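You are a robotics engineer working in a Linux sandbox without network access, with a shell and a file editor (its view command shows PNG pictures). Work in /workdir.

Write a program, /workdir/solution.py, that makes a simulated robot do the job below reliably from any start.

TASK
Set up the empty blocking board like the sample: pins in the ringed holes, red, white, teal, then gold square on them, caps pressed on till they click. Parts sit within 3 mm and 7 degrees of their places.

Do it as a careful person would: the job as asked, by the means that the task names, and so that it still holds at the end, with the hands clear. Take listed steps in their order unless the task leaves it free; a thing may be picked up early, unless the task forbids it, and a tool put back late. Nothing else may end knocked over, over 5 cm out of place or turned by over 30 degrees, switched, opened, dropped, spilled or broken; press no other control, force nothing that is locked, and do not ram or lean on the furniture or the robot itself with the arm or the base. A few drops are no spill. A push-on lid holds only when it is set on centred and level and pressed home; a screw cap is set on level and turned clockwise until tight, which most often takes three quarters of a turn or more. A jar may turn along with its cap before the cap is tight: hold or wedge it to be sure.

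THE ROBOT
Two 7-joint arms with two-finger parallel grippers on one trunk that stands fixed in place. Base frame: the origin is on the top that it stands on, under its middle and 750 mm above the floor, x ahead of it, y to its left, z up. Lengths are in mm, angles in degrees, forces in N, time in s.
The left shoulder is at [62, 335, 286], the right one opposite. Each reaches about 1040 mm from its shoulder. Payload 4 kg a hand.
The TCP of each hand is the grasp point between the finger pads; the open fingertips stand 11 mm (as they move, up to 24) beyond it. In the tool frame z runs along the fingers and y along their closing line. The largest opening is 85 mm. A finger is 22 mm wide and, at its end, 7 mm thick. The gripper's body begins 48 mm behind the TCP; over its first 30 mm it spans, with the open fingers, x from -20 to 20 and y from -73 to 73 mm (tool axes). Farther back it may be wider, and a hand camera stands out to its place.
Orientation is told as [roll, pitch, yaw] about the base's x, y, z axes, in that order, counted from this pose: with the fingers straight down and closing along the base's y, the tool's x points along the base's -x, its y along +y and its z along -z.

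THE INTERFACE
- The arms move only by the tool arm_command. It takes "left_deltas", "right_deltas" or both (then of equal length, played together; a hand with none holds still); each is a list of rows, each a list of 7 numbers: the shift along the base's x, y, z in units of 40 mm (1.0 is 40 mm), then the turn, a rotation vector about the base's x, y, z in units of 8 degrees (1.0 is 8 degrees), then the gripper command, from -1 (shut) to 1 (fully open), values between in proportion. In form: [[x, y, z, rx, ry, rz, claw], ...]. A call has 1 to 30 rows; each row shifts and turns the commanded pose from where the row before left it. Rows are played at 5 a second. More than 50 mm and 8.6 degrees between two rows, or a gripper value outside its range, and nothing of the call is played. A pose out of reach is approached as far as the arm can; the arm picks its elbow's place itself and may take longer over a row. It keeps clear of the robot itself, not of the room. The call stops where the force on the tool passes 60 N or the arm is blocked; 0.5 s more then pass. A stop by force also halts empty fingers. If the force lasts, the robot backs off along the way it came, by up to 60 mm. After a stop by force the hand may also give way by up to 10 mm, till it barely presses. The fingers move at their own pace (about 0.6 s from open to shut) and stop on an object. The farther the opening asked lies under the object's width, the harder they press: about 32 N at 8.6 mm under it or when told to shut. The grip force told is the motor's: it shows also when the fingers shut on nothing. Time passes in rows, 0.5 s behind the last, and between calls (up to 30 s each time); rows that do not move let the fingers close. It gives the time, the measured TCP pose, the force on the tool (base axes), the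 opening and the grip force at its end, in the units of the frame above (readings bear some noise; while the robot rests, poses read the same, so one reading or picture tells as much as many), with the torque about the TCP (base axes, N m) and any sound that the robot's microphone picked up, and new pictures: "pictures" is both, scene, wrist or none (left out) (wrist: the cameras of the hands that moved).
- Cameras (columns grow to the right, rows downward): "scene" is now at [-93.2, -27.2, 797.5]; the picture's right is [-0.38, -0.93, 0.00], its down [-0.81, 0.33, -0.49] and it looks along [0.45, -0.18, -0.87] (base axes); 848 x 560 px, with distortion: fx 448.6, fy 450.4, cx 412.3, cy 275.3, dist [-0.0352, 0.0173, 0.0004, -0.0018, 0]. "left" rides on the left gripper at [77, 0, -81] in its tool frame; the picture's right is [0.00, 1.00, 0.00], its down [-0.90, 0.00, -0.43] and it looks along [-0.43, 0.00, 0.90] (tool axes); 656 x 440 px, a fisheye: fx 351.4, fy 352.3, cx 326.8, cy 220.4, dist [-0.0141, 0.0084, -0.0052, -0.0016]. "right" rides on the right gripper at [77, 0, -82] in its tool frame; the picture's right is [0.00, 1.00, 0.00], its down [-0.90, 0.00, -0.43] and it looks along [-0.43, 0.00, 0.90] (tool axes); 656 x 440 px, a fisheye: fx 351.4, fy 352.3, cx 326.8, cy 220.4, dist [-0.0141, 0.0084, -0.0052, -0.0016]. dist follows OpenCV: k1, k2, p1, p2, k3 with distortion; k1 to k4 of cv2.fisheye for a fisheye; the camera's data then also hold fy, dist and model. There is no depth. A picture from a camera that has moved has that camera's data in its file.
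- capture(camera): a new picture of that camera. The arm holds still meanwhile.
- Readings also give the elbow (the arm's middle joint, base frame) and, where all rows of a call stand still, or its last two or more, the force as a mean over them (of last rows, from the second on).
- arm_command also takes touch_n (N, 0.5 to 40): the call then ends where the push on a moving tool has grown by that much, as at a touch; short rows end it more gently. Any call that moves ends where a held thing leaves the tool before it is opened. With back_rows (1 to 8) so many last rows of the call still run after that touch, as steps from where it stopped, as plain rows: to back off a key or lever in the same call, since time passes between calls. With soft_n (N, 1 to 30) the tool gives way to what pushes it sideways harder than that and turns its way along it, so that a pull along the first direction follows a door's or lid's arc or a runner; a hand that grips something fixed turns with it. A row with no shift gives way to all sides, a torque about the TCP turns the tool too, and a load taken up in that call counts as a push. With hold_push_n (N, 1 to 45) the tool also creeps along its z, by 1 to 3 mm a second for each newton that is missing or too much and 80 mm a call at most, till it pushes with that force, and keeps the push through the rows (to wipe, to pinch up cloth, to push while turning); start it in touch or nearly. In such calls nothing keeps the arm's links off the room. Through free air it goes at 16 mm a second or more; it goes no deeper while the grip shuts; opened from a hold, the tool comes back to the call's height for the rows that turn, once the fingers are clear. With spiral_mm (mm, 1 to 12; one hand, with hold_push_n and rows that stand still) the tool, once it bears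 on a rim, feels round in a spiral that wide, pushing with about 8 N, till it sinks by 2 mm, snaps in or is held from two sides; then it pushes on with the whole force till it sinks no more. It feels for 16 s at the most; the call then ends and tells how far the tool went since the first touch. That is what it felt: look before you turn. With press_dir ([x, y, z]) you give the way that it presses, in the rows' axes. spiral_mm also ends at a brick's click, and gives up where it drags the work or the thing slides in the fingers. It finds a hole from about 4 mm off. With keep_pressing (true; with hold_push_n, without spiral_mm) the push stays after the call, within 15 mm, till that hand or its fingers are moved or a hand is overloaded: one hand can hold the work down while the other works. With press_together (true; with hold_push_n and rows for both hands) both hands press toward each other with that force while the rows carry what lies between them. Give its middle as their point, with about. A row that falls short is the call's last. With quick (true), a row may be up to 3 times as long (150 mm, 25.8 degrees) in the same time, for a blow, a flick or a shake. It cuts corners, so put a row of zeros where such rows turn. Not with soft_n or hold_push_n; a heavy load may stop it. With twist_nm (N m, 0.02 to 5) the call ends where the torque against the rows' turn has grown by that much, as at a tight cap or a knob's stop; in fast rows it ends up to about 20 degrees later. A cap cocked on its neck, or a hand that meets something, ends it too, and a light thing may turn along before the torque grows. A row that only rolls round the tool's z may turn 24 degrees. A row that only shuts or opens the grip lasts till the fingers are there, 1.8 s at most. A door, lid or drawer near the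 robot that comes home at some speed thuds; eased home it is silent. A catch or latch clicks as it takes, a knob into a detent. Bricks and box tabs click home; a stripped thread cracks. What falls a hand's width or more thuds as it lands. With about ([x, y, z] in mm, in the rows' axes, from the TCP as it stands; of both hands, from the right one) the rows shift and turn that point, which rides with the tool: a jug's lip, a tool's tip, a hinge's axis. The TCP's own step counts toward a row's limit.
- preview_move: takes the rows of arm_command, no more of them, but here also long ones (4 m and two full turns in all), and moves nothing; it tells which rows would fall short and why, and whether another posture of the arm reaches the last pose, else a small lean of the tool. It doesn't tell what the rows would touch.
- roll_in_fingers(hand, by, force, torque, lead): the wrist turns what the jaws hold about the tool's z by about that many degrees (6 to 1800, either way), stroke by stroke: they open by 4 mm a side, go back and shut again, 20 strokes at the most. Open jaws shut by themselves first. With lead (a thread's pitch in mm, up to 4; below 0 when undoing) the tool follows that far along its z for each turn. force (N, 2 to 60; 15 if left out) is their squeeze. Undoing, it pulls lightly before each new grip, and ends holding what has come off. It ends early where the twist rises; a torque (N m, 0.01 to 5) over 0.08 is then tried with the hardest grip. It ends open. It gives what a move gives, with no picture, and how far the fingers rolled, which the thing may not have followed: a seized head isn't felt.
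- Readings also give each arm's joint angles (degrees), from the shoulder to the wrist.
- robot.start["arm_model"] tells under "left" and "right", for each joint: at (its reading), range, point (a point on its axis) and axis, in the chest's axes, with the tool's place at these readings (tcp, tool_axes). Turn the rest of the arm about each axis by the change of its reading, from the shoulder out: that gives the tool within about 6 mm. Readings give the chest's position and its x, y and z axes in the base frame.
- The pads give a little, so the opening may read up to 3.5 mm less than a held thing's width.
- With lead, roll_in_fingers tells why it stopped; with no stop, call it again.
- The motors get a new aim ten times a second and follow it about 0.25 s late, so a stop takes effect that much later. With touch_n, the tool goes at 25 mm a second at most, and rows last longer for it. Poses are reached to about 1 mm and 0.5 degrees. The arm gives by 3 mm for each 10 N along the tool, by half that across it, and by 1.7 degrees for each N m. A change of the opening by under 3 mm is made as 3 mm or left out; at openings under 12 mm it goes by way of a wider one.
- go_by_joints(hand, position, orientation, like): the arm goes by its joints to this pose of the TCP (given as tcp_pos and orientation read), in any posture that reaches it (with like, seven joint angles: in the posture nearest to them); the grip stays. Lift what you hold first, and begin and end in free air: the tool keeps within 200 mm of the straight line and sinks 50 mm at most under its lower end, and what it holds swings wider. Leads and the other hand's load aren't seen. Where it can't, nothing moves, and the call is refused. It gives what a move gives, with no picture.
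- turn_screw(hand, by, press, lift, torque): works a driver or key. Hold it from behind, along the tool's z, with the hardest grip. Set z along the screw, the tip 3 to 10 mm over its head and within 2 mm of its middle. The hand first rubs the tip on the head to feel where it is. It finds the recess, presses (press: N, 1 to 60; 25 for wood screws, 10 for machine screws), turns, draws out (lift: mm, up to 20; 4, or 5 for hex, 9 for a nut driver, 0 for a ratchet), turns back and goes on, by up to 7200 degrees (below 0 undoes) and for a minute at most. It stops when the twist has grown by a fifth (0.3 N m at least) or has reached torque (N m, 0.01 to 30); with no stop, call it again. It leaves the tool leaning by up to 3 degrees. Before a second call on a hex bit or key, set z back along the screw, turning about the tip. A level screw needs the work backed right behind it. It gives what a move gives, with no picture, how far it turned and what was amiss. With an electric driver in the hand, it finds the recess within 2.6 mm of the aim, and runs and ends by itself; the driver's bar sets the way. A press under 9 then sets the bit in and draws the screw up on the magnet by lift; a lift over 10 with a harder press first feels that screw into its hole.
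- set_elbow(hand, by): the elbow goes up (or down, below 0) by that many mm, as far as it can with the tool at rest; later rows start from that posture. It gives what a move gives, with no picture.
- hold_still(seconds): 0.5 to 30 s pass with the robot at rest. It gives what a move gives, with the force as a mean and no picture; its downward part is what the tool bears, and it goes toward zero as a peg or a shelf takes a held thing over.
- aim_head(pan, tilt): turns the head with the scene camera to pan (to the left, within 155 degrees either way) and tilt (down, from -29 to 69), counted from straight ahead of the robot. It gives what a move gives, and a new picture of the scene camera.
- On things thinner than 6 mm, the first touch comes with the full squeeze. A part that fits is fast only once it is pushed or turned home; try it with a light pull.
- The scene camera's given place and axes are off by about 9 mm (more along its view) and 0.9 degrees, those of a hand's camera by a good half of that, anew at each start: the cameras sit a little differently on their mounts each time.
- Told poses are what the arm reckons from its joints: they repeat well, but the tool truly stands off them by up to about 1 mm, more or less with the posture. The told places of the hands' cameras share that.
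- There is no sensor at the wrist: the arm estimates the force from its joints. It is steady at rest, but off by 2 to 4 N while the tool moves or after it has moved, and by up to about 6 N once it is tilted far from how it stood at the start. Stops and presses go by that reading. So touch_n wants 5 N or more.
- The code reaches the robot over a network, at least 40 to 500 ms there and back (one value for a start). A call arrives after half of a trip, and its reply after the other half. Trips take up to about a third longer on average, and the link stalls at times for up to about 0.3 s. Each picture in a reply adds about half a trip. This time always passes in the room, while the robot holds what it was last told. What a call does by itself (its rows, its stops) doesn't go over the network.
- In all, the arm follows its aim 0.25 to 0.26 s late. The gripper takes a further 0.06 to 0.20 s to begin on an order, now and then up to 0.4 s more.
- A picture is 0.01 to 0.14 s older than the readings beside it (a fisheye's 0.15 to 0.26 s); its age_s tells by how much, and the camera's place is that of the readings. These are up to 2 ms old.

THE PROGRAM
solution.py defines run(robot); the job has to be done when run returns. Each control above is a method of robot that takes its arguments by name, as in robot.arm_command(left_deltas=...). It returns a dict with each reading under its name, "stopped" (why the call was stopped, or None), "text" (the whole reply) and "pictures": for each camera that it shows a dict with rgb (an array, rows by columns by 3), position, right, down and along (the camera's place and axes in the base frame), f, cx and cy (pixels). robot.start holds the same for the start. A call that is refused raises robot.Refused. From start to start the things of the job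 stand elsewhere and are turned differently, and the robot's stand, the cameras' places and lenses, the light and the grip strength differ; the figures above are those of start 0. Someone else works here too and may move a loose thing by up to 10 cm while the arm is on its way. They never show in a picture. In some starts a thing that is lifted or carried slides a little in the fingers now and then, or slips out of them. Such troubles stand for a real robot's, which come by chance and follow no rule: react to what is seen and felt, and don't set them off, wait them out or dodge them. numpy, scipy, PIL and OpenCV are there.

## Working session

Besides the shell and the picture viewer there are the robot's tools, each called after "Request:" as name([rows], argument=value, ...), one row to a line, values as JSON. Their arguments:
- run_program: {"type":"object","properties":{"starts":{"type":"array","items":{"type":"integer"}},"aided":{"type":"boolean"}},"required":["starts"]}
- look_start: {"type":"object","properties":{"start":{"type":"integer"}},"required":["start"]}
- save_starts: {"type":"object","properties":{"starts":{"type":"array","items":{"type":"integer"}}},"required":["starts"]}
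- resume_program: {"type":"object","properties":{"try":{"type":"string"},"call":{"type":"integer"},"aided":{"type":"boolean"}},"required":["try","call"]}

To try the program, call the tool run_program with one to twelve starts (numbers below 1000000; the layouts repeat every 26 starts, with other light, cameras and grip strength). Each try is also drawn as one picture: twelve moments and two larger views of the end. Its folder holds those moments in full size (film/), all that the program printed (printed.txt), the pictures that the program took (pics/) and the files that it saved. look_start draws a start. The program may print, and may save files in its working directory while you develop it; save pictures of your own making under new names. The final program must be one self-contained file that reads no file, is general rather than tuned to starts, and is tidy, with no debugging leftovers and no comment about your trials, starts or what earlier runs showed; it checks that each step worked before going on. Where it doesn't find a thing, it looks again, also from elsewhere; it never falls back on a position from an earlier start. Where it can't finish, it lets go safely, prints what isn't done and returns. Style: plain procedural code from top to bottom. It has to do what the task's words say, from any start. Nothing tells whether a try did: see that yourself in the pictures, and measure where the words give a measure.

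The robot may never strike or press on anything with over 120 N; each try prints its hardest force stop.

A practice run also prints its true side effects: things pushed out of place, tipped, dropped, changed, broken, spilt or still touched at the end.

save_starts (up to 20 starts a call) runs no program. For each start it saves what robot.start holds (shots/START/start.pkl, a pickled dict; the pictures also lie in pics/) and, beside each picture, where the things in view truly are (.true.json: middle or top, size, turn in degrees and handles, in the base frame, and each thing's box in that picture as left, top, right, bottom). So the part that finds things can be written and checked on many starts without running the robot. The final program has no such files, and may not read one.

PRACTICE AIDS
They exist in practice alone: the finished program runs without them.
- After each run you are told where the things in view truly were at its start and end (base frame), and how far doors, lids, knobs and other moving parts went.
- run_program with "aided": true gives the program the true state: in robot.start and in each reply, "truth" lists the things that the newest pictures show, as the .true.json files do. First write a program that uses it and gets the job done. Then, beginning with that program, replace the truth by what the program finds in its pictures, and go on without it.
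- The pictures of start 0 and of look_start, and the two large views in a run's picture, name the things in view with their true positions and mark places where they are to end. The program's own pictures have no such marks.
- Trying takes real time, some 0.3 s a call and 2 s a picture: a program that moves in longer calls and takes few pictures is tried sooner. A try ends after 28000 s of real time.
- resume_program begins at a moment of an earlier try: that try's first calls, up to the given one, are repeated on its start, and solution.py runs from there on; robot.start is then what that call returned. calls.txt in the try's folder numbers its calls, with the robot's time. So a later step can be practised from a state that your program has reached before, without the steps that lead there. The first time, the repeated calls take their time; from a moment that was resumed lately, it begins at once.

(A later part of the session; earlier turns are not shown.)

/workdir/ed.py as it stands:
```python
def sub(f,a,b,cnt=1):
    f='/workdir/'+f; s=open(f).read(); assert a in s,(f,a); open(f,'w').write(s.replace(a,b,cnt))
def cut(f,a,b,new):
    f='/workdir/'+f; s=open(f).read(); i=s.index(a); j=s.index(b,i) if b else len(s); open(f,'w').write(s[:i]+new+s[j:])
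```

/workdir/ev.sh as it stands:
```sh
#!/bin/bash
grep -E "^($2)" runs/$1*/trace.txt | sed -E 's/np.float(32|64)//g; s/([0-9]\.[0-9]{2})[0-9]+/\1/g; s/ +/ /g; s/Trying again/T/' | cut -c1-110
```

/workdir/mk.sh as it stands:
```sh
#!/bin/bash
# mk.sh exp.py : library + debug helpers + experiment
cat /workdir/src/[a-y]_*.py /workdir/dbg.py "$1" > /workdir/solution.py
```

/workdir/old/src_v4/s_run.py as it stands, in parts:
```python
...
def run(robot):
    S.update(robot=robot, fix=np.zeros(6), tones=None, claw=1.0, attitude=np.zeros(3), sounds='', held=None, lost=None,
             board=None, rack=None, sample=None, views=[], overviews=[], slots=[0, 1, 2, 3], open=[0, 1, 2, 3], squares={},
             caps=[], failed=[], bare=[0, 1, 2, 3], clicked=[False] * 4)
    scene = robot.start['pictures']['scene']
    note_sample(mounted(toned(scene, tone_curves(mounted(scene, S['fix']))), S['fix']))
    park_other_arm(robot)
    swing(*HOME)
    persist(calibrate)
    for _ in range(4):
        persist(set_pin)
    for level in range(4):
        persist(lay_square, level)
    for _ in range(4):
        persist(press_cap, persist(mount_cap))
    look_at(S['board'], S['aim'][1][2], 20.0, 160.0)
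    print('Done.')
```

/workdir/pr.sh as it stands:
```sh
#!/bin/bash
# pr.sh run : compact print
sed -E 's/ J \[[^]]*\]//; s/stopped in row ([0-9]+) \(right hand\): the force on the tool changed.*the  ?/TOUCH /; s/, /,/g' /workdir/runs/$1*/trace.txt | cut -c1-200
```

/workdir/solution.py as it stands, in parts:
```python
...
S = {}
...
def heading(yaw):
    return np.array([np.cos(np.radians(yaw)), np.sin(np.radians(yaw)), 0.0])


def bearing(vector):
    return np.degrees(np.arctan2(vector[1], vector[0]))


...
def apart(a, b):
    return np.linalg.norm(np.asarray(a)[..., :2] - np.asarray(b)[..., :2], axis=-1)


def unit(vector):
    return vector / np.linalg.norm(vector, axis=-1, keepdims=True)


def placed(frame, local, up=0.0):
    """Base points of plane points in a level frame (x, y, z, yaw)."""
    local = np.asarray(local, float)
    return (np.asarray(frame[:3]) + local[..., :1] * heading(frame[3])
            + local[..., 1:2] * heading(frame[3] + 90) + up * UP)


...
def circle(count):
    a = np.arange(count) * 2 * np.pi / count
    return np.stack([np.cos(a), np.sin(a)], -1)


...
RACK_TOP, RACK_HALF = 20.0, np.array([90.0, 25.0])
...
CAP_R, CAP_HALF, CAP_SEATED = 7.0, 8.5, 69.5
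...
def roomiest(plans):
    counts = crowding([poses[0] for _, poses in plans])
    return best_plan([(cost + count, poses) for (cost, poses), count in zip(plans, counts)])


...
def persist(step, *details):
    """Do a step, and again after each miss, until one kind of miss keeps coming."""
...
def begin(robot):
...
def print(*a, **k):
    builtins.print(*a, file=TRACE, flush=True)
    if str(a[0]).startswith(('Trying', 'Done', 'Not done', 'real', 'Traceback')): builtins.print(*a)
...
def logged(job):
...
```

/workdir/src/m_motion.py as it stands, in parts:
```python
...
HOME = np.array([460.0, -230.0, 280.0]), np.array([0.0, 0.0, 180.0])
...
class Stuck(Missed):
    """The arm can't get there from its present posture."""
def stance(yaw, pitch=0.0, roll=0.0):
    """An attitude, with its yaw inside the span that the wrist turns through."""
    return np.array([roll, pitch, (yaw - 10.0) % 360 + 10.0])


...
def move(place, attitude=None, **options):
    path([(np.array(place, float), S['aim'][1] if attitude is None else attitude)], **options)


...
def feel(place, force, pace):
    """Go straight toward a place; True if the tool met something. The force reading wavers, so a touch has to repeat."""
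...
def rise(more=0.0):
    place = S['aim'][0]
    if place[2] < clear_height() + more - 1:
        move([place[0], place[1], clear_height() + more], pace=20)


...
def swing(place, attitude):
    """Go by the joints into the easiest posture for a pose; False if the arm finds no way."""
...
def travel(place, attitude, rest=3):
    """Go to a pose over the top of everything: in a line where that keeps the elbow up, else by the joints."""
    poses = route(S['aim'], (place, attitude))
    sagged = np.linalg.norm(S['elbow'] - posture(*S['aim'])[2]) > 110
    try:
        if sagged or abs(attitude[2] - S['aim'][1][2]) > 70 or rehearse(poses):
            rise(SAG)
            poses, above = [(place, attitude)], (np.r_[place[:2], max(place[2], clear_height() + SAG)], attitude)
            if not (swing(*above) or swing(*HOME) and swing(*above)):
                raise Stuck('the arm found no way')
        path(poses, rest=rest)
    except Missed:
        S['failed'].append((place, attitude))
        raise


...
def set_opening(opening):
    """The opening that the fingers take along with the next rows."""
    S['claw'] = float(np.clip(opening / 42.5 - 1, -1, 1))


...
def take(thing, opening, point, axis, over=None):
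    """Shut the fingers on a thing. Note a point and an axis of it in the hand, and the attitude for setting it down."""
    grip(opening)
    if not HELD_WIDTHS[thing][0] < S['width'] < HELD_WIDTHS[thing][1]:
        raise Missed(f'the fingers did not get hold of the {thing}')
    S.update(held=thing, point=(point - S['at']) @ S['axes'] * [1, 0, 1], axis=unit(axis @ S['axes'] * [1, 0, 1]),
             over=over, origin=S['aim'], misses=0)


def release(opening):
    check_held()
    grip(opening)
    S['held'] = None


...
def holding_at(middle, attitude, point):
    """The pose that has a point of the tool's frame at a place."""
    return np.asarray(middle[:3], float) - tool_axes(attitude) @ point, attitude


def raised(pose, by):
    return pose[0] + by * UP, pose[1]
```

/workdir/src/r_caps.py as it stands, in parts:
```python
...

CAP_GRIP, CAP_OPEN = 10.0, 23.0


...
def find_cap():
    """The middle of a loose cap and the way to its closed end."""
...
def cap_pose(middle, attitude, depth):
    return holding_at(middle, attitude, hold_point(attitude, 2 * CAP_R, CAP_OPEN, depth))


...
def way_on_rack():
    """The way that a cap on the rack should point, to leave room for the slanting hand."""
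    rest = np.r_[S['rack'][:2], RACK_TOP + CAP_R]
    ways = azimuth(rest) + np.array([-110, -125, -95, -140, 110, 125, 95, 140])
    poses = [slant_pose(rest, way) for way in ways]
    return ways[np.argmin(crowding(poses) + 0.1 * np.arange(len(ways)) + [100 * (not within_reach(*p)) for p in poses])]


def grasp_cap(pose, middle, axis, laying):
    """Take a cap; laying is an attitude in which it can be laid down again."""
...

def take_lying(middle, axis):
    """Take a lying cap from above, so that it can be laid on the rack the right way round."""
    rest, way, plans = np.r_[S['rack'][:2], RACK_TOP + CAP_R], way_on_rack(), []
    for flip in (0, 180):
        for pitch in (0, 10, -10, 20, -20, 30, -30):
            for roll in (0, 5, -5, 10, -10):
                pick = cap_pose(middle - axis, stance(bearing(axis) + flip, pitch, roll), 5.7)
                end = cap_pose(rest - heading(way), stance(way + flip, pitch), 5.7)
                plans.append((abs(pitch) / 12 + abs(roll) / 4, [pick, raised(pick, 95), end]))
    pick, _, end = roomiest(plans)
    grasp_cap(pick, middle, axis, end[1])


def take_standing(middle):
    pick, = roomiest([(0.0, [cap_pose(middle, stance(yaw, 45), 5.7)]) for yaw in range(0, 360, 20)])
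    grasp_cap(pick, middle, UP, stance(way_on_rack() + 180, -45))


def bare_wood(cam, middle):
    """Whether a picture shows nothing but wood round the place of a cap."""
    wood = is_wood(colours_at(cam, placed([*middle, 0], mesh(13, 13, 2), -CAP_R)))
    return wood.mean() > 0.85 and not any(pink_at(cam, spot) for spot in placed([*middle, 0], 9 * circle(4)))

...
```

```bash
cd /workdir && cat > p1.py <<'E'
from ed import *
sub('src/m_motion.py','''            if not (swing(*above) or swing(*HOME) and swing(*above)):
                raise Stuck('the arm found no way')
''','''            for _ in range(4):
                if swing(*above) or swing(*HOME) and swing(*above):
                    break
                move(*[now + (home - now) / 3 for now, home in zip(S['aim'], HOME)])
            else:
                raise Stuck('the arm found no way')
''')
sub('src/m_motion.py','''    S.update(held=thing, point=(point - S['at']) @ S['axes'] * [1, 0, 1], axis=unit(axis @ S['axes'] * [1, 0, 1]),
             over=over, origin=S['aim'], misses=0)''','''    axis = axis @ S['axes']
    axis = unit(axis * ([1, 0, 1] if abs(axis[1]) < 0.8 else [0, 1, 0]))
    S.update(held=thing, point=(point - S['at']) @ S['axes'] * [1, 0, 1], axis=axis, over=over, origin=S['aim'], misses=0)''')
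cut('src/r_caps.py','def take_lying(','def take_standing','''def take_lying(middle, axis):
    """Take a lying cap from above, so that it can be laid on the rack the right way round.

    One that lies close along something is taken by its ends."""
    rest, way, plans = np.r_[S['rack'][:2], RACK_TOP + CAP_R], way_on_rack(), []
    for flip in (0, 180):
        for pitch in (0, 10, -10, 20, -20, 30, -30):
            for roll in (0, 5, -5, 10, -10):
                pick = cap_pose(middle - axis, stance(bearing(axis) + flip, pitch, roll), 5.7)
                end = cap_pose(rest - heading(way), stance(way + flip, pitch), 5.7)
                plans.append((abs(pitch) / 12 + abs(roll) / 4, [pick, raised(pick, 95), end]))
    failures = sum(apart(place, middle) < 25 for place, _ in S['failed'])
    for flip in (90, 270):
        for aside in (-7, 0, 7):
            pick = cap_pose(middle + aside * heading(bearing(axis) + 90), stance(bearing(axis) + flip), 5.7)
            end = cap_pose(rest + aside * heading(way + 90), stance(way + flip), 5.7)
            plans.append((END_COST - 2.0 * failures, [pick, raised(pick, 95), end]))
    pick, _, end = roomiest(plans)
    grasp_cap(pick, middle, axis, end[1])


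''')
sub('src/r_caps.py','CAP_GRIP, CAP_OPEN = 10.0, 23.0','CAP_GRIP, CAP_OPEN = 10.0, 23.0\nEND_COST = 5.0')
E
python3 p1.py; cat > e10.py <<'E'
def job(robot):
    global END_COST
    rng = np.random.default_rng(int(abs(robot.start['pictures']['scene']['f']) * 1000))
    begin(robot); swing(*HOME); persist(calibrate)
    for k in range(4): persist(set_pin)
    for k in range(3):
        END_COST = -50
        set_opening(CAP_OPEN)
        middle, axis = find_cap()
        if axis[2]: persist(cap_pin); continue
        take_lying(middle, axis)
        END_COST = 5.0
        frame, half = (S['board'], np.array([55., 55])) if k != 1 else (S['rack'], RACK_HALF)
        plans = []
        for j in range(4):
            n = np.round(circle(4)[j]); t = np.array([-n[1], n[0]])
            spot = placed(frame, n * (half[j % 2] + 7.6 + 3 * (k == 2)) + t * rng.uniform(-0.7, 0.7) * half[1 - j % 2]); spot[2] = CAP_R
            if apart(spot, [400, -130]) > 260 or spot[1] < -270: continue
            out = frame[3] + 90 * j
            if abs(S['point'][0]) < 3: continue
            att = stance(out + 180 * (S['point'][0] < 0))
            plans.append((rng.uniform(0, 3), [holding_at(spot, att, S['point'])]))
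        if plans:
            end, = roomiest(plans)
            travel(*raised(end, 30)); feel(end[0], 6, 3); release(CAP_OPEN); S['lost'] = S['at']; S['caps'] = []; rise()
            print('placed', k, end[0])
        persist(cap_pin)
    print('Done')
run = logged(job)
E
./mk.sh e10.py; python3 -c "import ast;ast.parse(open('solution.py').read())"
```

```text
(no output)
```

Request:
run_program(starts=[512,513,505,519,230,514], aided=true)

```text
start 512: the program ran to its end; ended at 631 s after 388 calls; force stops 0; side effects: none; picture: runs/026_start512/film.png
truly, at the start (base frame, mm): blocking board middle [430.0, -234.0, 11.0], turned -97.0 degrees; blocking pin middle [539.0, -130.0, 36.0], turned 78.0 degrees; blocking pin middle [548.0, -86.0, 36.0], turned 78.0 degrees; blocking pin middle [558.0, -42.0, 36.0], turned 78.0 degrees; blocking pin middle [568.0, 2.0, 36.0], turned 78.0 degrees; granny square middle [204.0, -329.0, 19.0], turned 26.0 degrees; granny square middle [324.0, -371.0, 19.0], turned 26.0 degrees; granny square middle [243.0, -410.0, 19.0], turned 26.0 degrees; granny square middle [285.0, -290.0, 19.0], turned 26.0 degrees; pin cap middle [601.0, -164.0, 7.0], turned 110.0 degrees; pin cap middle [647.0, 94.0, 7.0], turned 149.0 degrees; pin cap middle [578.0, -205.0, 7.0], turned -106.0 degrees; pin cap middle [398.0, 93.0, 7.0], turned -116.0 degrees; rubber stamp middle [382.0, 28.0, 39.0], turned 45.0 degrees; pin rack middle [553.0, -64.0, 10.0], turned 78.0 degrees; kitchen scale middle [460.0, 219.0, 9.0], turned 45.0 degrees
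truly, at the end (base frame, mm): blocking board middle [430.0, -234.0, 11.0], turned -97.0 degrees; blocking pin middle [447.0, -255.0, 38.0], turned 77.0 degrees; blocking pin middle [451.0, -218.0, 38.0], turned 77.0 degrees; blocking pin middle [409.0, -251.0, 38.0], turned 77.0 degrees; blocking pin middle [413.0, -213.0, 38.0], turned 27.0 degrees; granny square middle [204.0, -329.0, 19.0], turned 26.0 degrees; granny square middle [324.0, -371.0, 19.0], turned 26.0 degrees; granny square middle [243.0, -410.0, 19.0], turned 26.0 degrees; granny square middle [285.0, -290.0, 19.0], turned 26.0 degrees; pin cap middle [447.0, -255.0, 69.0], turned 97.0 degrees; pin cap middle [451.0, -218.0, 70.0], turned 99.0 degrees; pin cap middle [409.0, -251.0, 69.0], turned 104.0 degrees; pin cap middle [398.0, 93.0, 7.0], turned -116.0 degrees; pin rack middle [553.0, -64.0, 10.0], turned 77.0 degrees; drying stand middle [264.0, -350.0, 8.0], turned 26.0 degrees; zero key middle [260.0, -72.0, 25.0], slid to -0.0 (shut 0.0, open 2.0)
truly, parts that move: zero key slides from 0 (shut) to 2 (open) mm: -0 at the start, -0 to -0 on the way, -0 at the end; count key slides from 0 (shut) to 2 (open) mm: -0 at the start, -0 to -0 on the way, -0 at the end; kitchen scale tare button slides from 0 (shut) to 2 (open) mm: -0 at the start, -0 to -0 on the way, -0 at the end; press lever turns from 0 (shut) to 65 (open) degrees: -0 at the start, -0 to -0 on the way, -0 at the end
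Done
real 1367

start 513: the program ran to its end; ended at 816 s after 479 calls; force stops 0; side effects: block pin is still touched; picture: runs/026_start513/film.png
truly, at the start (base frame, mm): blocking board middle [441.0, -250.0, 11.0], turned 139.0 degrees; blocking pin middle [536.0, -120.0, 36.0], turned 82.0 degrees; blocking pin middle [542.0, -75.0, 36.0], turned 82.0 degrees; blocking pin middle [549.0, -31.0, 36.0], turned 82.0 degrees; blocking pin middle [555.0, 14.0, 36.0], turned 82.0 degrees; granny square middle [189.0, -344.0, 19.0], turned 63.0 degrees; granny square middle [310.0, -304.0, 19.0], turned 63.0 degrees; granny square middle [270.0, -384.0, 19.0], turned 63.0 degrees; granny square middle [229.0, -263.0, 19.0], turned 63.0 degrees; pin cap middle [369.0, -85.0, 7.0], turned -32.0 degrees; pin cap middle [590.0, -171.0, 7.0], turned -40.0 degrees; pin cap middle [465.0, 25.0, 7.0], turned 178.0 degrees; pin cap middle [478.0, -157.0, 7.0], turned -131.0 degrees; rubber stamp middle [382.0, 28.0, 39.0], turned 45.0 degrees; zero key middle [260.0, -72.0, 25.0], slid to -0.0 (shut 0.0, open 2.0); index card middle [290.0, 120.0, 0.0], turned 135.0 degrees
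truly, at the end (base frame, mm): blocking board middle [441.0, -250.0, 11.0], turned 139.0 degrees; blocking pin middle [468.0, -248.0, 38.0], turned 82.0 degrees; blocking pin middle [443.0, -277.0, 38.0], turned 111.0 degrees; blocking pin middle [395.0, -240.0, 38.0], turned 67.0 degrees; blocking pin middle [557.0, 16.0, 36.0], turned 82.0 degrees; granny square middle [189.0, -344.0, 19.0], turned 63.0 degrees; granny square middle [310.0, -304.0, 19.0], turned 63.0 degrees; granny square middle [270.0, -384.0, 19.0], turned 63.0 degrees; granny square middle [229.0, -263.0, 19.0], turned 63.0 degrees; pin cap middle [369.0, -85.0, 7.0], turned -32.0 degrees; pin cap middle [590.0, -171.0, 7.0], turned -40.0 degrees; pin cap middle [465.0, 25.0, 7.0], turned 178.0 degrees; pin cap middle [478.0, -157.0, 7.0], turned -131.0 degrees; drying stand middle [250.0, -324.0, 8.0], turned 63.0 degrees; count key middle [232.0, -100.0, 25.0], slid to -0.0 (shut 0.0, open 2.0); zero key middle [260.0, -72.0, 25.0], slid to -0.0 (shut 0.0, open 2.0)
truly, parts that move: zero key slides from 0 (shut) to 2 (open) mm: -0 at the start, -0 to -0 on the way, -0 at the end; count key slides from 0 (shut) to 2 (open) mm: -0 at the start, -0 to -0 on the way, -0 at the end; kitchen scale tare button slides from 0 (shut) to 2 (open) mm: -0 at the start, -0 to -0 on the way, -0 at the end
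Trying again: the pin is not in the hand.
Trying again: the pin is not in the hand.
Trying again: the pin did not go into its hole.
Trying again: the pin did not go to the bottom of its hole.
Trying again: the pin did not touch the board.
Trying again: the pin did not touch the board.
Trying again: the pin did not touch the board.
Trying again: the pin did not touch the board.
Trying again: the pin did not touch the board.
Traceback Traceback (most recent call last):
  File "solution.py", line 1999, in inner
    job(Logged(robot))
    ~~~^^^^^^^^^^^^^^^
  File "solution.py", line 2009, in job
    for k in range(4): persist(set_pin)
                       ~~~~~~~^^^^^^^^^
  File "solution.py", line 1893, in persist
    return step(*details)
  File "solution.py", line 1459, in set_pin
    touch_board(attitude, corner)
    ~~~~~~~~~~~^^^^^^^^^^^^^^^^^^
  File "solution.py", line 1416, in touch_board
    raise Missed('the pin did not touch the board')
<run_path>.Missed: the pin did not touch the board

real 1727

start 505: the program ran to its end; ended at 510 s after 335 calls; force stops 0; side effects: none; picture: runs/026_start505/film.png
truly, at the start (base frame, mm): blocking board middle [449.0, -255.0, 11.0], turned 65.0 degrees; blocking pin middle [490.0, -109.0, 36.0], turned 50.0 degrees; blocking pin middle [519.0, -75.0, 36.0], turned 50.0 degrees; blocking pin middle [547.0, -40.0, 36.0], turned 50.0 degrees; blocking pin middle [576.0, -6.0, 36.0], turned 50.0 degrees; granny square middle [230.0, -375.0, 19.0], turned 45.0 degrees; granny square middle [358.0, -376.0, 19.0], turned 45.0 degrees; granny square middle [294.0, -439.0, 19.0], turned 45.0 degrees; granny square middle [295.0, -312.0, 19.0], turned 45.0 degrees; pin cap middle [232.0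, -176.0, 7.0], turned -85.0 degrees; pin cap middle [643.0, 91.0, 7.0], turned 146.0 degrees; pin cap middle [340.0, -154.0, 7.0], turned -55.0 degrees; pin cap middle [557.0, -226.0, 7.0], turned 130.0 degrees; rubber stamp middle [382.0, 28.0, 39.0], turned 45.0 degrees; zero key middle [260.0, -72.0, 25.0], slid to -0.0 (shut 0.0, open 2.0); count key middle [232.0, -100.0, 25.0], slid to -0.0 (shut 0.0, open 2.0)
truly, at the end (base frame, mm): blocking board middle [449.0, -255.0, 11.0], turned 65.0 degrees; blocking pin middle [458.0, -280.0, 38.0], turned 49.0 degrees; blocking pin middle [474.0, -246.0, 38.0], turned 50.0 degrees; blocking pin middle [424.0, -264.0, 38.0], turned 50.0 degrees; blocking pin middle [440.0, -230.0, 38.0], turned 50.0 degrees; granny square middle [230.0, -375.0, 19.0], turned 45.0 degrees; granny square middle [358.0, -376.0, 19.0], turned 45.0 degrees; granny square middle [294.0, -439.0, 19.0], turned 45.0 degrees; granny square middle [295.0, -312.0, 19.0], turned 45.0 degrees; pin cap middle [424.0, -264.0, 70.0], turned 128.0 degrees; pin cap middle [643.0, 91.0, 7.0], turned 146.0 degrees; pin cap middle [474.0, -246.0, 69.0], turned 94.0 degrees; pin cap middle [458.0, -280.0, 70.0], turned 130.0 degrees; drying stand middle [294.0, -376.0, 8.0], turned 45.0 degrees; pin rack middle [534.0, -57.0, 10.0], turned 50.0 degrees; count key middle [232.0, -100.0, 25.0], slid to -0.0 (shut 0.0, open 2.0)
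truly, parts that move: zero key slides from 0 (shut) to 2 (open) mm: -0 at the start, -0 to -0 on the way, -0 at the end; count key slides from 0 (shut) to 2 (open) mm: -0 at the start, -0 to -0 on the way, -0 at the end; press ram slides from 0 (shut) to 24 (open) mm: -0 at the start, -0 to -0 on the way, -0 at the end; kitchen scale tare button slides from 0 (shut) to 2 (open) mm: -0 at the start, -0 to -0 on the way, -0 at the end; press lever turns from 0 (shut) to 65 (open) degrees: -0 at the start, -0 to -0 on the way, -0 at the end
Done
real 1063

start 519: the program ran to its end; ended at 688 s after 388 calls; force stops 0; side effects: none; picture: runs/026_start519/film.png
truly, at the start (base frame, mm): blocking board middle [372.0, -162.0, 11.0], turned 55.0 degrees; blocking pin middle [489.0, -116.0, 36.0], turned 31.0 degrees; blocking pin middle [527.0, -93.0, 36.0], turned 31.0 degrees; blocking pin middle [566.0, -69.0, 36.0], turned 31.0 degrees; blocking pin middle [604.0, -46.0, 36.0], turned 31.0 degrees; granny square middle [257.0, -366.0, 19.0], turned 42.0 degrees; granny square middle [384.0, -373.0, 19.0], turned 42.0 degrees; granny square middle [317.0, -433.0, 19.0], turned 42.0 degrees; granny square middle [323.0, -306.0, 19.0], turned 42.0 degrees; pin cap middle [471.0, -227.0, 7.0], turned 77.0 degrees; pin cap middle [250.0, -212.0, 7.0], turned -41.0 degrees; pin cap middle [430.0, -44.0, 7.0], turned -167.0 degrees; pin cap middle [586.0, 72.0, 7.0], turned -32.0 degrees; bead cup middle [368.0, 438.0, 30.0], turned 45.0 degrees; press lever middle [174.0, 463.0, 224.0], turned to -0.0 degrees (shut 0.0, open 65.0); press ram middle [184.0, 453.0, 109.0], slid to -0.0 (shut 0.0, open 24.0)
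truly, at the end (base frame, mm): blocking board middle [372.0, -163.0, 11.0], turned 56.0 degrees; blocking pin middle [377.0, -189.0, 38.0], turned 31.0 degrees; blocking pin middle [399.0, -158.0, 38.0], turned 31.0 degrees; blocking pin middle [347.0, -167.0, 38.0], turned 31.0 degrees; blocking pin middle [368.0, -136.0, 38.0], turned 31.0 degrees; granny square middle [257.0, -366.0, 19.0], turned 42.0 degrees; granny square middle [384.0, -373.0, 19.0], turned 42.0 degrees; granny square middle [317.0, -433.0, 19.0], turned 42.0 degrees; granny square middle [323.0, -306.0, 19.0], turned 42.0 degrees; pin cap middle [399.0, -158.0, 69.0], turned 112.0 degrees; pin cap middle [250.0, -212.0, 7.0], turned -41.0 degrees; pin cap middle [348.0, -167.0, 69.0], turned 143.0 degrees; pin cap middle [377.0, -189.0, 69.0], turned 147.0 degrees; zero key middle [260.0, -72.0, 25.0], slid to -0.0 (shut 0.0, open 2.0); count key middle [232.0, -100.0, 25.0], slid to -0.0 (shut 0.0, open 2.0); row counter middle [233.0, -78.0, 12.0], turned 45.0 degrees
truly, parts that move: press lever turns from 0 (shut) to 65 (open) degrees: -0 at the start, -0 to -0 on the way, -0 at the end; press ram slides from 0 (shut) to 24 (open) mm: -0 at the start, -0 to -0 on the way, -0 at the end; zero key slides from 0 (shut) to 2 (open) mm: -0 at the start, -0 to -0 on the way, -0 at the end; count key slides from 0 (shut) to 2 (open) mm: -0 at the start, -0 to -0 on the way, -0 at the end; kitchen scale tare button slides from 0 (shut) to 2 (open) mm: -0 at the start, -0 to -0 on the way, -0 at the end
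Done
real 1473

start 230: the program ran to its end; ended at 665 s after 403 calls; force stops 0; side effects: none; picture: runs/026_start230/film.png
truly, at the start (base frame, mm): blocking board middle [396.0, -236.0, 11.0], turned 141.0 degrees; blocking pin middle [506.0, -82.0, 36.0], turned 46.0 degrees; blocking pin middle [537.0, -50.0, 36.0], turned 46.0 degrees; blocking pin middle [568.0, -17.0, 36.0], turned 46.0 degrees; blocking pin middle [599.0, 16.0, 36.0], turned 46.0 degrees; granny square middle [185.0, -381.0, 19.0], turned 64.0 degrees; granny square middle [306.0, -340.0, 19.0], turned 64.0 degrees; granny square middle [266.0, -421.0, 19.0], turned 64.0 degrees; granny square middle [225.0, -300.0, 19.0], turned 64.0 degrees; pin cap middle [470.0, -121.0, 7.0], turned -151.0 degrees; pin cap middle [282.0, -123.0, 7.0], turned 151.0 degrees; pin cap middle [644.0, -96.0, 7.0], turned 47.0 degrees; pin cap middle [714.0, -6.0, 7.0], turned 69.0 degrees; pin rack middle [552.0, -33.0, 10.0], turned 46.0 degrees; rubber stamp middle [382.0, 28.0, 39.0], turned 45.0 degrees; kitchen scale tare button middle [559.0, 197.0, 19.0], slid to -0.0 (shut 0.0, open 2.0)
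truly, at the end (base frame, mm): blocking board middle [396.0, -236.0, 11.0], turned 140.0 degrees; blocking pin middle [399.0, -263.0, 38.0], turned 46.0 degrees; blocking pin middle [423.0, -234.0, 38.0], turned 46.0 degrees; blocking pin middle [370.0, -239.0, 38.0], turned 46.0 degrees; blocking pin middle [394.0, -209.0, 38.0], turned 22.0 degrees; granny square middle [185.0, -381.0, 19.0], turned 64.0 degrees; granny square middle [306.0, -340.0, 19.0], turned 64.0 degrees; granny square middle [266.0, -421.0, 19.0], turned 64.0 degrees; granny square middle [225.0, -300.0, 19.0], turned 64.0 degrees; pin cap middle [370.0, -239.0, 69.0], turned 134.0 degrees; pin cap middle [423.0, -234.0, 69.0], turned 135.0 degrees; pin cap middle [399.0, -263.0, 69.0], turned 136.0 degrees; pin cap middle [714.0, -6.0, 7.0], turned 69.0 degrees; drying stand middle [245.0, -360.0, 8.0], turned 64.0 degrees; count key middle [232.0, -100.0, 25.0], slid to -0.0 (shut 0.0, open 2.0); zero key middle [260.0, -72.0, 25.0], slid to -0.0 (shut 0.0, open 2.0)
truly, parts that move: kitchen scale tare button slides from 0 (shut) to 2 (open) mm: -0 at the start, -0 to -0 on the way, -0 at the end; press lever turns from 0 (shut) to 65 (open) degrees: -0 at the start, -0 to -0 on the way, -0 at the end; zero key slides from 0 (shut) to 2 (open) mm: -0 at the start, -0 to -0 on the way, -0 at the end; count key slides from 0 (shut) to 2 (open) mm: -0 at the start, -0 to -0 on the way, -0 at the end
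Trying again: the fingers did not get round the cap.
Done
real 1467

start 514: the program ran to its end; ended at 554 s after 398 calls; force stops 0; side effects: none; picture: runs/026_start514/film.png
truly, at the start (base frame, mm): blocking board middle [371.0, -150.0, 11.0], turned 57.0 degrees; blocking pin middle [491.0, -116.0, 36.0], turned 34.0 degrees; blocking pin middle [528.0, -90.0, 36.0], turned 34.0 degrees; blocking pin middle [565.0, -65.0, 36.0], turned 34.0 degrees; blocking pin middle [603.0, -40.0, 36.0], turned 34.0 degrees; granny square middle [232.0, -413.0, 19.0], turned 80.0 degrees; granny square middle [337.0, -341.0, 19.0], turned 80.0 degrees; granny square middle [321.0, -429.0, 19.0], turned 80.0 degrees; granny square middle [248.0, -325.0, 19.0], turned 80.0 degrees; pin cap middle [318.0, -32.0, 7.0], turned 7.0 degrees; pin cap middle [610.0, -172.0, 7.0], turned -85.0 degrees; pin cap middle [463.0, -252.0, 7.0], turned 36.0 degrees; pin cap middle [518.0, -203.0, 7.0], turned 94.0 degrees; pin rack middle [547.0, -78.0, 10.0], turned 34.0 degrees; rubber stamp middle [382.0, 28.0, 39.0], turned 45.0 degrees; kitchen scale tare button middle [559.0, 197.0, 19.0], slid to -0.0 (shut 0.0, open 2.0)
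truly, at the end (base frame, mm): blocking board middle [371.0, -151.0, 11.0], turned 57.0 degrees; blocking pin middle [376.0, -177.0, 38.0], turned 35.0 degrees; blocking pin middle [397.0, -146.0, 38.0], turned 35.0 degrees; blocking pin middle [345.0, -157.0, 38.0], turned 34.0 degrees; blocking pin middle [366.0, -125.0, 38.0], turned 35.0 degrees; granny square middle [232.0, -413.0, 19.0], turned 80.0 degrees; granny square middle [337.0, -341.0, 19.0], turned 80.0 degrees; granny square middle [321.0, -429.0, 19.0], turned 80.0 degrees; granny square middle [248.0, -325.0, 19.0], turned 80.0 degrees; pin cap middle [397.0, -146.0, 69.0], turned 114.0 degrees; pin cap middle [376.0, -177.0, 69.0], turned 147.0 degrees; pin cap middle [463.0, -252.0, 7.0], turned 36.0 degrees; pin cap middle [345.0, -157.0, 70.0], turned 146.0 degrees; zero key middle [260.0, -72.0, 25.0], slid to -0.0 (shut 0.0, open 2.0); count key middle [232.0, -100.0, 25.0], slid to -0.0 (shut 0.0, open 2.0); row counter middle [233.0, -78.0, 12.0], turned 45.0 degrees
truly, parts that move: kitchen scale tare button slides from 0 (shut) to 2 (open) mm: -0 at the start, -0 to -0 on the way, -0 at the end; zero key slides from 0 (shut) to 2 (open) mm: -0 at the start, -0 to -0 on the way, -0 at the end; count key slides from 0 (shut) to 2 (open) mm: -0 at the start, -0 to -0 on the way, -0 at the end; press lever turns from 0 (shut) to 65 (open) degrees: -0 at the start, -0 to -0 on the way, -0 at the end
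Done
real 1191
```

```bash
cd /workdir && for s in 512 505 519 230 514; do echo $s; ./ev.sh 026_start$s 'placed|Trying|thread' | tr '\n' '|' | cut -c1-900; echo; grep -E "grasp_cap/take/grip" runs/026_start$s/trace.txt | sed -E 's/.* w ([0-9.]+ [0-9.]+).*/\1/' | tr '\n' '|'; echo; done;  ./pr.sh 026_start513 | grep -vE "look_at|capture" | awk '/depth/{c++} c>=2' | cut -c1-150 | head -110
```

```text
512
thread [0. 0.] False -7.41 |thread [0. 0.] False -7.85 |thread [0. 0.] False -7.47 |thread [0. 0.] False -8.01 |placed 0 [ 499.31 -241.27 26.1 ]|thread [0. 0.] False -5.05 |placed 1 [574.41 39.14 25.46]|thread [0. 0.] False -4.88 |placed 2 [ 415.54 -162.36 28.16]|thread [0. 0.] False -5.24 |

15.2 14.2|15.2 14.5|12.9 7.6|14.8 18.6|15.2 14.8|13.3 7.3|12.9 7.4|13.3 7.7|12.9 7.5|
505
thread [0. 0.] False -8.24 |thread [0. 0.] False -7.58 |thread [0. 0.] False -7.75 |thread [0. 0.] False -7.58 |placed 0 [ 396.88 -202.57 25.5 ]|thread [0. 0.] False -4.86 |thread [0. 0.] False -5.07 |thread [0. 0.] False -4.82 |

14.8 22.4|15.1 21.1|12.9 7.8|14.8 19.5|12.9 8.2|12.9 10.3|12.9 9.1|
519
thread [0. 0.] True -0.12 |thread [0. 0.] False -7.72 |thread [0. 0.] False -7.52 |thread [0. 0.] False -8.13 |thread [0. 0.] False -8.64 |placed 0 [ 427.58 -207.14 25.39]|thread [0. 0.] False -4.99 |placed 1 [537.03 -40.37 26. ]|thread [0. 0.] False -4.93 |placed 2 [ 416. -227.58 25.5 ]|thread [0. 0.] False -5.43 |

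14.7 19.8|14.7 19.3|12.3 11.5|14.7 19.9|14.7 20.0|12.3 11.4|14.7 20.1|14.7 19.1|12.3 11.9|
230
thread [0. 0.] False -7.62 |thread [0. 0.] False -7.80 |thread [0. 0.] False -8.00 |thread [0. 0.] False -7.66 |placed 0 [ 361.76 -169.25 26.09]|thread [0. 0.] False -4.52 |placed 1 [484.88 -46.23 25.93]|T: the fingers did not get round the cap.|thread [0. 0.] False -4.30 |placed 2 [ 325.88 -208.04 25.42]|thread [0. 0.] False -5.75 |

15.2 14.6|15.2 15.3|13.2 5.8|15.2 14.8|15.2 15.0|12.8 7.0|15.2 14.9|15.2 15.0|12.8 6.7|
514
thread [0. 0.] False -8.46 |thread [0. 0.] False -7.95 |thread [0. 0.] False -8.34 |thread [0. 0.] False -7.99 |placed 0 [ 302.51 -129.38 25.51]|thread [0. 0.] False -5.06 |placed 1 [ 567.02 -111.16 25.47]|thread [0. 0.] False -4.86 |placed 2 [ 362.74 -231.51 25.19]|thread [0. 0.] False -4.87 |

14.4 21.8|14.8 21.7|12.6 12.8|14.8 21.9|14.8 21.5|12.6 12.9|14.8 22.1|14.8 24.3|12.6 13.4|12.6 11.1|
depth -0.11695932889425364
  #95 set_pin/release/grip t 161.8 [443.7,-276.0,72.0] [0.0,0.1,171.6] F [0.6,0.6,0.5] w 19.9 0.1   
  #96 job/set_pin/rise t 163.3 [443.2,-276.0,114.7] [-0.1,0.1,171.6] F [0.4,0.7,-0.4] w 19.9 0.0   
rack 0.9763396382331848 [544.59 -51.05  20.    81.65] 0.9069767441860465
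  #102 take_from_rack/take_standing_pin/travel t 171.3 [548.2,-29.0,97.9] [0.0,0.0,171.8] F [-1.6,0.4,-0.5] w 30.0 0.1   
  #103 close_in/feel/push t 173.3 [547.8,-29.3,69.4] [0.0,-0.1,171.7] F [-0.6,0.2,0.7] w 30.0 0.1   
  #104 take_from_rack/take_standing_pin/grip t 174.8 [547.6,-29.1,69.6] [0.0,0.0,171.8] F [-0.5,0.1,0.9] w 6.0 27.0   
  #105 take_standing_pin/take/grip t 175.9 [547.6,-29.1,69.6] [0.0,0.0,171.8] F [-0.5,0.1,1.1] w 6.0 27.3   
  #106 set_pin/take_from_rack/take_standing_pin t 177.3 [547.5,-28.9,93.5] [0.0,0.0,171.8] F [-0.5,0.5,-1.0] w 6.0 27.1   
  #108 sight_pin/view_board/travel t 180.1 [393.2,-227.0,158.0] [-0.2,0.2,171.8] F [0.4,1.3,0.6] w 0.0 23.7 stopped in row 9 (right hand): the held th
Trying again: the pin is not in the hand.
rack 0.9728601574897766 [544.49 -50.85  20.    81.64] 0.9069767441860465
  #114 take_from_rack/take_standing_pin/travel t 187.9 [547.8,-28.6,97.8] [0.1,-0.1,171.7] F [-2.2,0.6,0.2] w 30.0 0.0   
  #115 close_in/feel/push t 189.9 [547.4,-28.8,69.5] [0.1,-0.1,171.7] F [-0.8,1.4,0.4] w 30.0 0.1   
  #116 take_from_rack/take_standing_pin/grip t 191.3 [547.5,-28.8,69.7] [0.1,-0.1,171.7] F [-0.7,1.5,0.3] w 0.0 22.7   
  #117 take_from_rack/take_standing_pin/rise t 192.8 [548.5,-28.8,114.9] [0.0,-0.1,171.7] F [-0.9,0.0,-2.1] w 0.0 23.5   
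rod [ 453.05 -157.16   17.98    0.6     0.64   -0.48] 0.9970574722678105 0.03418808821588754
  #132 take_lying_pin/travel/rise t 223.5 [463.1,-168.3,170.2] [0.2,0.0,-44.8] F [0.5,0.0,-0.2] w 25.9 0.0   
  #133 take_lying_pin/travel/swing t 229.0 [456.6,-153.3,170.4] [0.3,-30.0,-133.7] F [0.4,0.2,0.5] w 25.9 0.2   
  #134 take_loose_pin/take_lying_pin/travel t 231.0 [457.3,-152.5,65.5] [-0.2,-30.1,-132.9] F [-1.5,0.3,0.8] w 25.9 0.0   
  #135 take_lying_pin/feel/push t 233.9 [457.4,-153.1,36.2] [-0.3,-30.2,-132.9] F [-0.5,0.8,0.4] w 25.9 0.1   
  #136 take_lying_pin/take/grip t 235.3 [457.3,-153.2,36.2] [-0.2,-30.1,-132.9] F [-0.3,0.8,0.5] w 6.0 27.9   
  #137 set_pin/take_loose_pin/take_lying_pin t 236.8 [456.9,-153.3,56.4] [-0.2,-30.1,-132.9] F [-0.3,1.7,-0.8] w 6.0 27.0   
rack 0.938326895236969 [544.43 -51.15  20.    81.54] 0.953757225433526
  #144 measure_held_pin/travel/rise t 245.7 [515.5,-46.2,213.5] [-0.3,24.1,171.7] F [-1.5,-1.2,-1.1] w 6.0 27.7   
  #145 measure_held_pin/travel/swing t 253.4 [518.2,-125.3,213.1] [0.1,20.0,-98.4] F [-0.4,-0.1,0.1] w 6.0 27.6   
  #146 stand_pin_up/measure_held_pin/travel t 255.2 [517.7,-125.0,157.8] [0.2,20.0,-98.4] F [-0.8,-0.1,0.4] w 6.0 26.8   
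end 0.61337006 23.0 -0.25 [1.03 0.93]
  #150 stand_pin_up/measure_held_pin/travel t 258.4 [539.8,-127.9,158.1] [-0.2,20.1,-98.5] F [-1.9,0.2,-0.4] w 6.0 27.4   
end 0.6443381 23.0 -0.75 [0.89 0.75]
  #154 stand_pin_up/measure_held_pin/travel t 261.6 [523.9,-80.4,157.8] [-0.2,20.1,-98.5] F [1.0,0.3,-1.7] w 6.0 27.8   
end 0.64839375 23.0 -0.5 [0.99 0.97]
  #157 stand_pin_up/travel/rise t 264.1 [524.2,-80.1,213.3] [-0.2,20.0,-98.4] F [-0.5,0.9,-2.6] w 6.0 27.3   
  #158 stand_pin_up/travel/swing t 270.6 [517.5,-123.8,213.4] [-0.2,-1.0,171.5] F [-0.7,1.5,-0.6] w 6.0 27.3   
  #159 set_pin/stand_pin_up/travel t 272.8 [517.7,-123.8,61.8] [0.1,-1.5,171.5] F [0.0,-0.5,-1.3] w 6.0 27.8   
  #160 stand_pin_up/feel/push t 275.5 [517.4,-124.3,45.3] [0.1,-1.5,171.5] F [-0.3,-0.1,-0.1] w 6.0 27.3 TOUCH  
  #161 stand_pin_up/feel/push t 277.0 [517.8,-124.1,45.2] [0.1,-1.5,171.5] F [-0.2,-0.2,0.0] w 6.0 27.8 TOUCH  
  #162 stand_pin_up/release/grip t 278.4 [517.8,-124.2,45.1] [0.1,-1.5,171.5] F [-0.3,-0.3,-0.4] w 13.9 0.0   
  #163 job/set_pin/stand_pin_up t 279.8 [517.7,-123.9,70.5] [0.1,-1.4,171.5] F [0.8,0.1,-0.6] w 13.9 0.1   
  #164 stand_pin_up/travel/rise t 281.6 [517.5,-124.2,170.5] [0.1,-1.4,171.5] F [0.1,0.4,-1.1] w 25.9 0.0   
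  #165 stand_pin_up/travel/swing t 287.4 [489.9,-119.8,169.9] [0.0,-44.8,-8.3] F [-0.3,-0.2,1.0] w 25.9 0.1   
  #166 set_pin/stand_pin_up/travel t 289.4 [490.0,-119.7,62.4] [-0.1,-45.2,-8.5] F [-0.6,-0.9,0.3] w 25.9 0.1   
  #167 close_in/feel/push t 291.2 [491.1,-119.9,40.6] [0.0,-45.2,-8.5] F [-0.5,0.5,0.6] w 25.9 0.1   
  #168 stand_pin_up/take/grip t 292.6 [491.0,-119.7,40.5] [0.0,-45.2,-8.5] F [-0.5,0.4,0.6] w 6.0 27.6   
  #169 job/set_pin/stand_pin_up t 294.1 [490.3,-119.9,61.1] [-0.1,-45.2,-8.4] F [-0.3,-0.3,-0.4] w 6.0 27.3   
  #170 view_board/travel/rise t 295.6 [490.4,-120.1,133.1] [0.0,-45.1,-8.4] F [-1.2,0.3,-1.7] w 0.0 23.9 stopped in row 4 (right hand): the held thing
Trying again: the pin is not in the hand.
rack 0.9697728753089905 [544.54 -51.1   20.    81.62] 0.9069767441860465
  #177 take_from_rack/take_standing_pin/travel t 310.6 [547.6,-28.4,98.2] [0.0,0.0,171.6] F [0.4,0.6,0.3] w 30.0 0.0   
  #178 close_in/feel/push t 312.6 [547.8,-28.6,69.2] [0.0,0.0,171.5] F [-0.4,2.2,0.6] w 30.0 0.0   
  #179 take_from_rack/take_standing_pin/grip t 314.0 [547.8,-28.5,69.6] [0.0,0.0,171.6] F [-0.4,2.3,0.7] w 0.0 23.2   
  #180 take_from_rack/take_standing_pin/rise t 315.5 [547.7,-28.8,114.7] [0.0,0.0,171.5] F [0.9,1.0,-1.2] w 0.0 23.0   
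rod [ 496.8  -117.59   17.69   -0.9     0.14   -0.41] 0.9489437210051004 0.012611968810152674
  #195 take_lying_pin/travel/rise t 354.1 [499.6,-100.2,169.8] [-0.3,0.4,84.7] F [-0.2,1.1,-1.7] w 25.9 0.1   
  #196 take_lying_pin/travel/swing t 365.5 [492.0,-117.5,169.9] [0.0,-24.9,-9.0] F [-1.2,0.2,-1.4] w 25.9 0.0   
  #197 take_loose_pin/take_lying_pin/travel t 367.6 [493.4,-116.1,66.5] [-0.1,-25.2,-8.5] F [0.0,-0.1,2.3] w 25.9 0.0   
  #198 take_lying_pin/feel/push t 370.6 [492.8,-116.0,38.3] [-0.1,-25.3,-8.5] F [-1.8,-1.1,5.5] w 25.9 0.1   
  #199 take_lying_pin/take/grip t 372.1 [492.9,-115.9,37.9] [0.1,-25.0,-8.6] F [-1.9,-0.1,6.0] w 6.0 27.5   
  #200 set_pin/take_loose_pin/take_lying_pin t 373.5 [493.2,-116.2,56.8] [0.1,-24.8,-8.6] F [-0.4,0.1,-0.6] w 6.0 28.0   
rack 0.9220473170280457 [546.25 -48.87  20.    82.19] 0.9364161849710982
  #208 measure_held_pin/travel/rise t 392.0 [514.4,-46.8,213.7] [0.0,24.0,171.7] F [-0.8,0.3,-0.2] w 6.0 27.3   
  #209 measure_held_pin/travel/swing t 400.5 [520.7,-124.6,213.0] [0.0,20.0,-98.0] F [-1.3,-0.2,-1.2] w 6.0 27.2   
  #210 stand_pin_up/measure_held_pin/travel t 402.4 [521.3,-123.9,158.0] [0.0,19.9,-97.5] F [-0.8,0.6,-1.2] w 6.0 28.1   
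end 0.71899515 28.0 -0.25 [0.56 0.16]
  #214 stand_pin_up/measure_held_pin/travel t 405.3 [542.9,-127.4,158.4] [0.0,19.9,-97.5] F [-1.7,1.0,-0.6] w 6.0 27.2   
end 0.57706547 28.0 -0.5 [0.82 0.32]
  #218 stand_pin_up/measure_held_pin/travel t 408.5 [526.9,-80.5,157.5] [-0.1,20.1,-98.1] F [-1.8,1.1,-0.6] w 6.0 27.0   
end 0.7249381 28.5 -0.5 [0.16 0.39]
  #221 stand_pin_up/travel/rise t 410.9 [526.3,-79.6,213.5] [0.0,20.0,-98.0] F [-0.5,0.4,-2.1] w 6.0 27.1   
  #222 stand_pin_up/travel/swing t 414.7 [530.5,-123.4,212.7] [0.0,-0.8,-8.0] F [-0.4,1.2,-0.5] w 6.0 28.0   
  #223 set_pin/stand_pin_up/travel t 416.9 [531.2,-123.8,63.0] [0.0,-0.8,-7.6] F [-0.7,0.1,-0.2] w 5.5 27.2   
  #224 stand_pin_up/feel/push t 419.9 [531.3,-123.2,44.8] [0.0,-0.8,-7.6] F [-0.5,-0.5,1.2] w 5.5 27.2 TOUCH 
  #225 stand_pin_up/feel/push t 421.3 [531.7,-122.9,44.8] [0.1,-0.8,-7.6] F [0.3,-0.3,1.0] w 5.5 27.7 TOUCH  
  #226 stand_pin_up/release/grip t 423.1 [531.5,-123.0,44.8] [0.1,-0.8,-7.6] F [0.0,-0.1,0.8] w 13.9 0.4   
  #227 job/set_pin/stand_pin_up t 424.5 [531.2,-123.4,70.4] [0.1,-0.9,-7.6] F [-0.1,0.2,-1.5] w 13.9 0.1   
  #229 set_pin/stand_pin_up/travel t 429.4 [493.3,-117.9,62.6] [-0.3,-44.9,-7.4] F [-1.0,0.2,2.1] w 25.9 0.2   
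  #230 close_in/feel/push t 431.1 [493.0,-117.6,40.3] [-0.3,-44.9,-7.4] F [-0.3,-0.1,1.2] w 25.9 0.1   
  #231 stand_pin_up/take/grip t 432.6 [493.0,-117.8,40.4] [-0.3,-44.9,-7.4] F [-0.2,0.0,1.3] w 6.0 27.2   
  #232 job/set_pin/stand_pin_up t 434.0 [493.3,-118.3,61.0] [-0.3,-44.9,-7.4] F [-0.3,-0.7,-1.6] w 6.0 27.6   
  #233 view_board/travel/rise t 436.4 [492.6,-118.7,213.7] [-0.2,-44.9,-7.5] F [-1.3,0.7,-0.6] w 6.0 27.6   
refused [ 411.   -179.02  213.  ] [  0.   45.  112.9] it found no way there; nothing moved
refused [ 460. -230.  280.] [  0.   0. 180.] it found no way there; nothing moved
  #234 sight_pin/view_board/travel t 439.7 [481.6,-155.3,235.3] [-0.2,-29.9,-65.0] F [-1.2,-0.2,-0.2] w 6.0 27.4   
  #235 view_board/travel/swing t 450.5 [411.2,-178.8,212.8] [0.3,44.9,112.9] F [-0.2,0.3,1.0] w 6.0 27.5   
  #236 sight_pin/view_board/travel t 452.4 [410.7,-179.0,149.1] [-0.3,45.0,113.0] F [-0.6,-0.4,0.7] w 6.0 27.5   
in hand [-32.35   0.    56.81] None
  #238 job/set_pin/touch_board t 454.6 [393.4,-236.0,108.9] [-0.3,45.0,113.0] F [-0.2,-0.5,0.7] w 6.0 27.4   
  #239 touch_board/feel/push t 457.1 [393.8,-235.8,85.3] [-0.3,45.0,113.0] F [0.1,0.1,2.6] w 6.0 27.0 TOUCH  
  #240 touch_board/feel/push t 458.5 [393.9,-235.8,85.2] [-0.3,45.0,113.0] F [0.4,0.0,2.1] w 6.0 28.3 TOUCH  
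  #241 job/set_pin/touch_board t 459.5 [393.4,-236.0,98.3] [-0.3,45.0,113.0] F [0.0,-0.1,0.3] w 6.0 27.7   
  #243 sight_pin/view_board/travel t 462.3 [411.1,-179.4,149.9] [0.0,45.1,112.9] F [-0.1,0.2,2.6] w 6.0 26.9   
in hand [-32.72   0.    57.17] None
  #245 job/set_pin t 464.2 [406.2,-235.0,148.9] [0.0,45.0,112.8] F [0.4,0.3,0.0] w 6.0 27.1   
  #246 job/set_pin/thread t 466.2 [406.6,-235.0,97.8] [0.0,45.1,112.9] F [0.0,-0.5,1.5] w 6.0 27.6   
  #247 thread/feel/push t 469.0 [406.7,-234.9,85.0] [0.0,45.1,112.9] F [0.3,0.3,3.2] w 6.0 27.0 TOUCH  
  #248 thread/feel/push t 470.4 [406.8,-234.7,85.0] [0.0,45.1,112.9] F [0.4,0.3,2.7] w 6.0 28.0 TOUCH  
thread [0. 0.] True -0.10334691561695308 
  #249 job/set_pin/thread t 471.7 [406.6,-234.4,98.7] [0.0,45.0,112.9] F [1.3,0.3,1.0] w 6.0 27.8   
  #250 job/set_pin/thread t 473.4 [408.1,-234.0,98.3] [0.0,45.1,112.9] F [0.9,-0.2,1.4] w 6.0 27.4   
  #251 thread/feel/push t 476.1 [408.1,-234.6,85.2] [0.0,45.1,112.9] F [0.5,-0.2,3.1] w 6.0 27.2 TOUCH 
  #252 thread/feel/push t 477.6 [408.1,-234.4,85.2] [0.0,45.1,112.9] F [0.6,-0.2,3.3] w 6.0 27.9 TOUCH  
thread [1.3 0. ] True 0.09665308438304976 
  #253 job/set_pin/thread t 478.9 [408.0,-234.4,97.5] [0.0,45.1,112.9] F [-0.2,0.4,-0.3] w 6.0 27.6   
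  #254 job/set_pin/thread t 480.5 [407.5,-233.1,97.6] [0.0,45.1,112.9] F [0.3,0.0,0.2] w 6.0 27.6   
  #255 thread/feel/push t 483.2 [407.5,-233.5,85.2] [0.0,45.1,112.9] F [-0.6,0.6,3.0] w 6.0 27.1 TOUCH  
  #256 thread/feel/push t 484.7 [407.4,-233.2,85.2] [0.0,45.0,112.9] F [-0.6,0.5,2.5] w 6.0 27.5 TOUCH  
thread [0.65 1.13] True 0.09665308438304976 
  #257 job/set_pin/thread t 486.0 [407.2,-233.1,98.2] [0.0,45.1,112.9] F [0.1,0.3,0.0] w 6.0 27.6   
  #258 job/set_pin/thread t 487.7 [406.5,-232.9,97.7] [0.0,45.1,112.9] F [0.3,0.3,0.0] w 6.0 26.7   
  #259 thread/feel/push t 490.4 [406.3,-233.4,85.3] [0.0,45.1,112.9] F [0.8,1.1,2.7] w 6.0 27.4 TOUCH  
```

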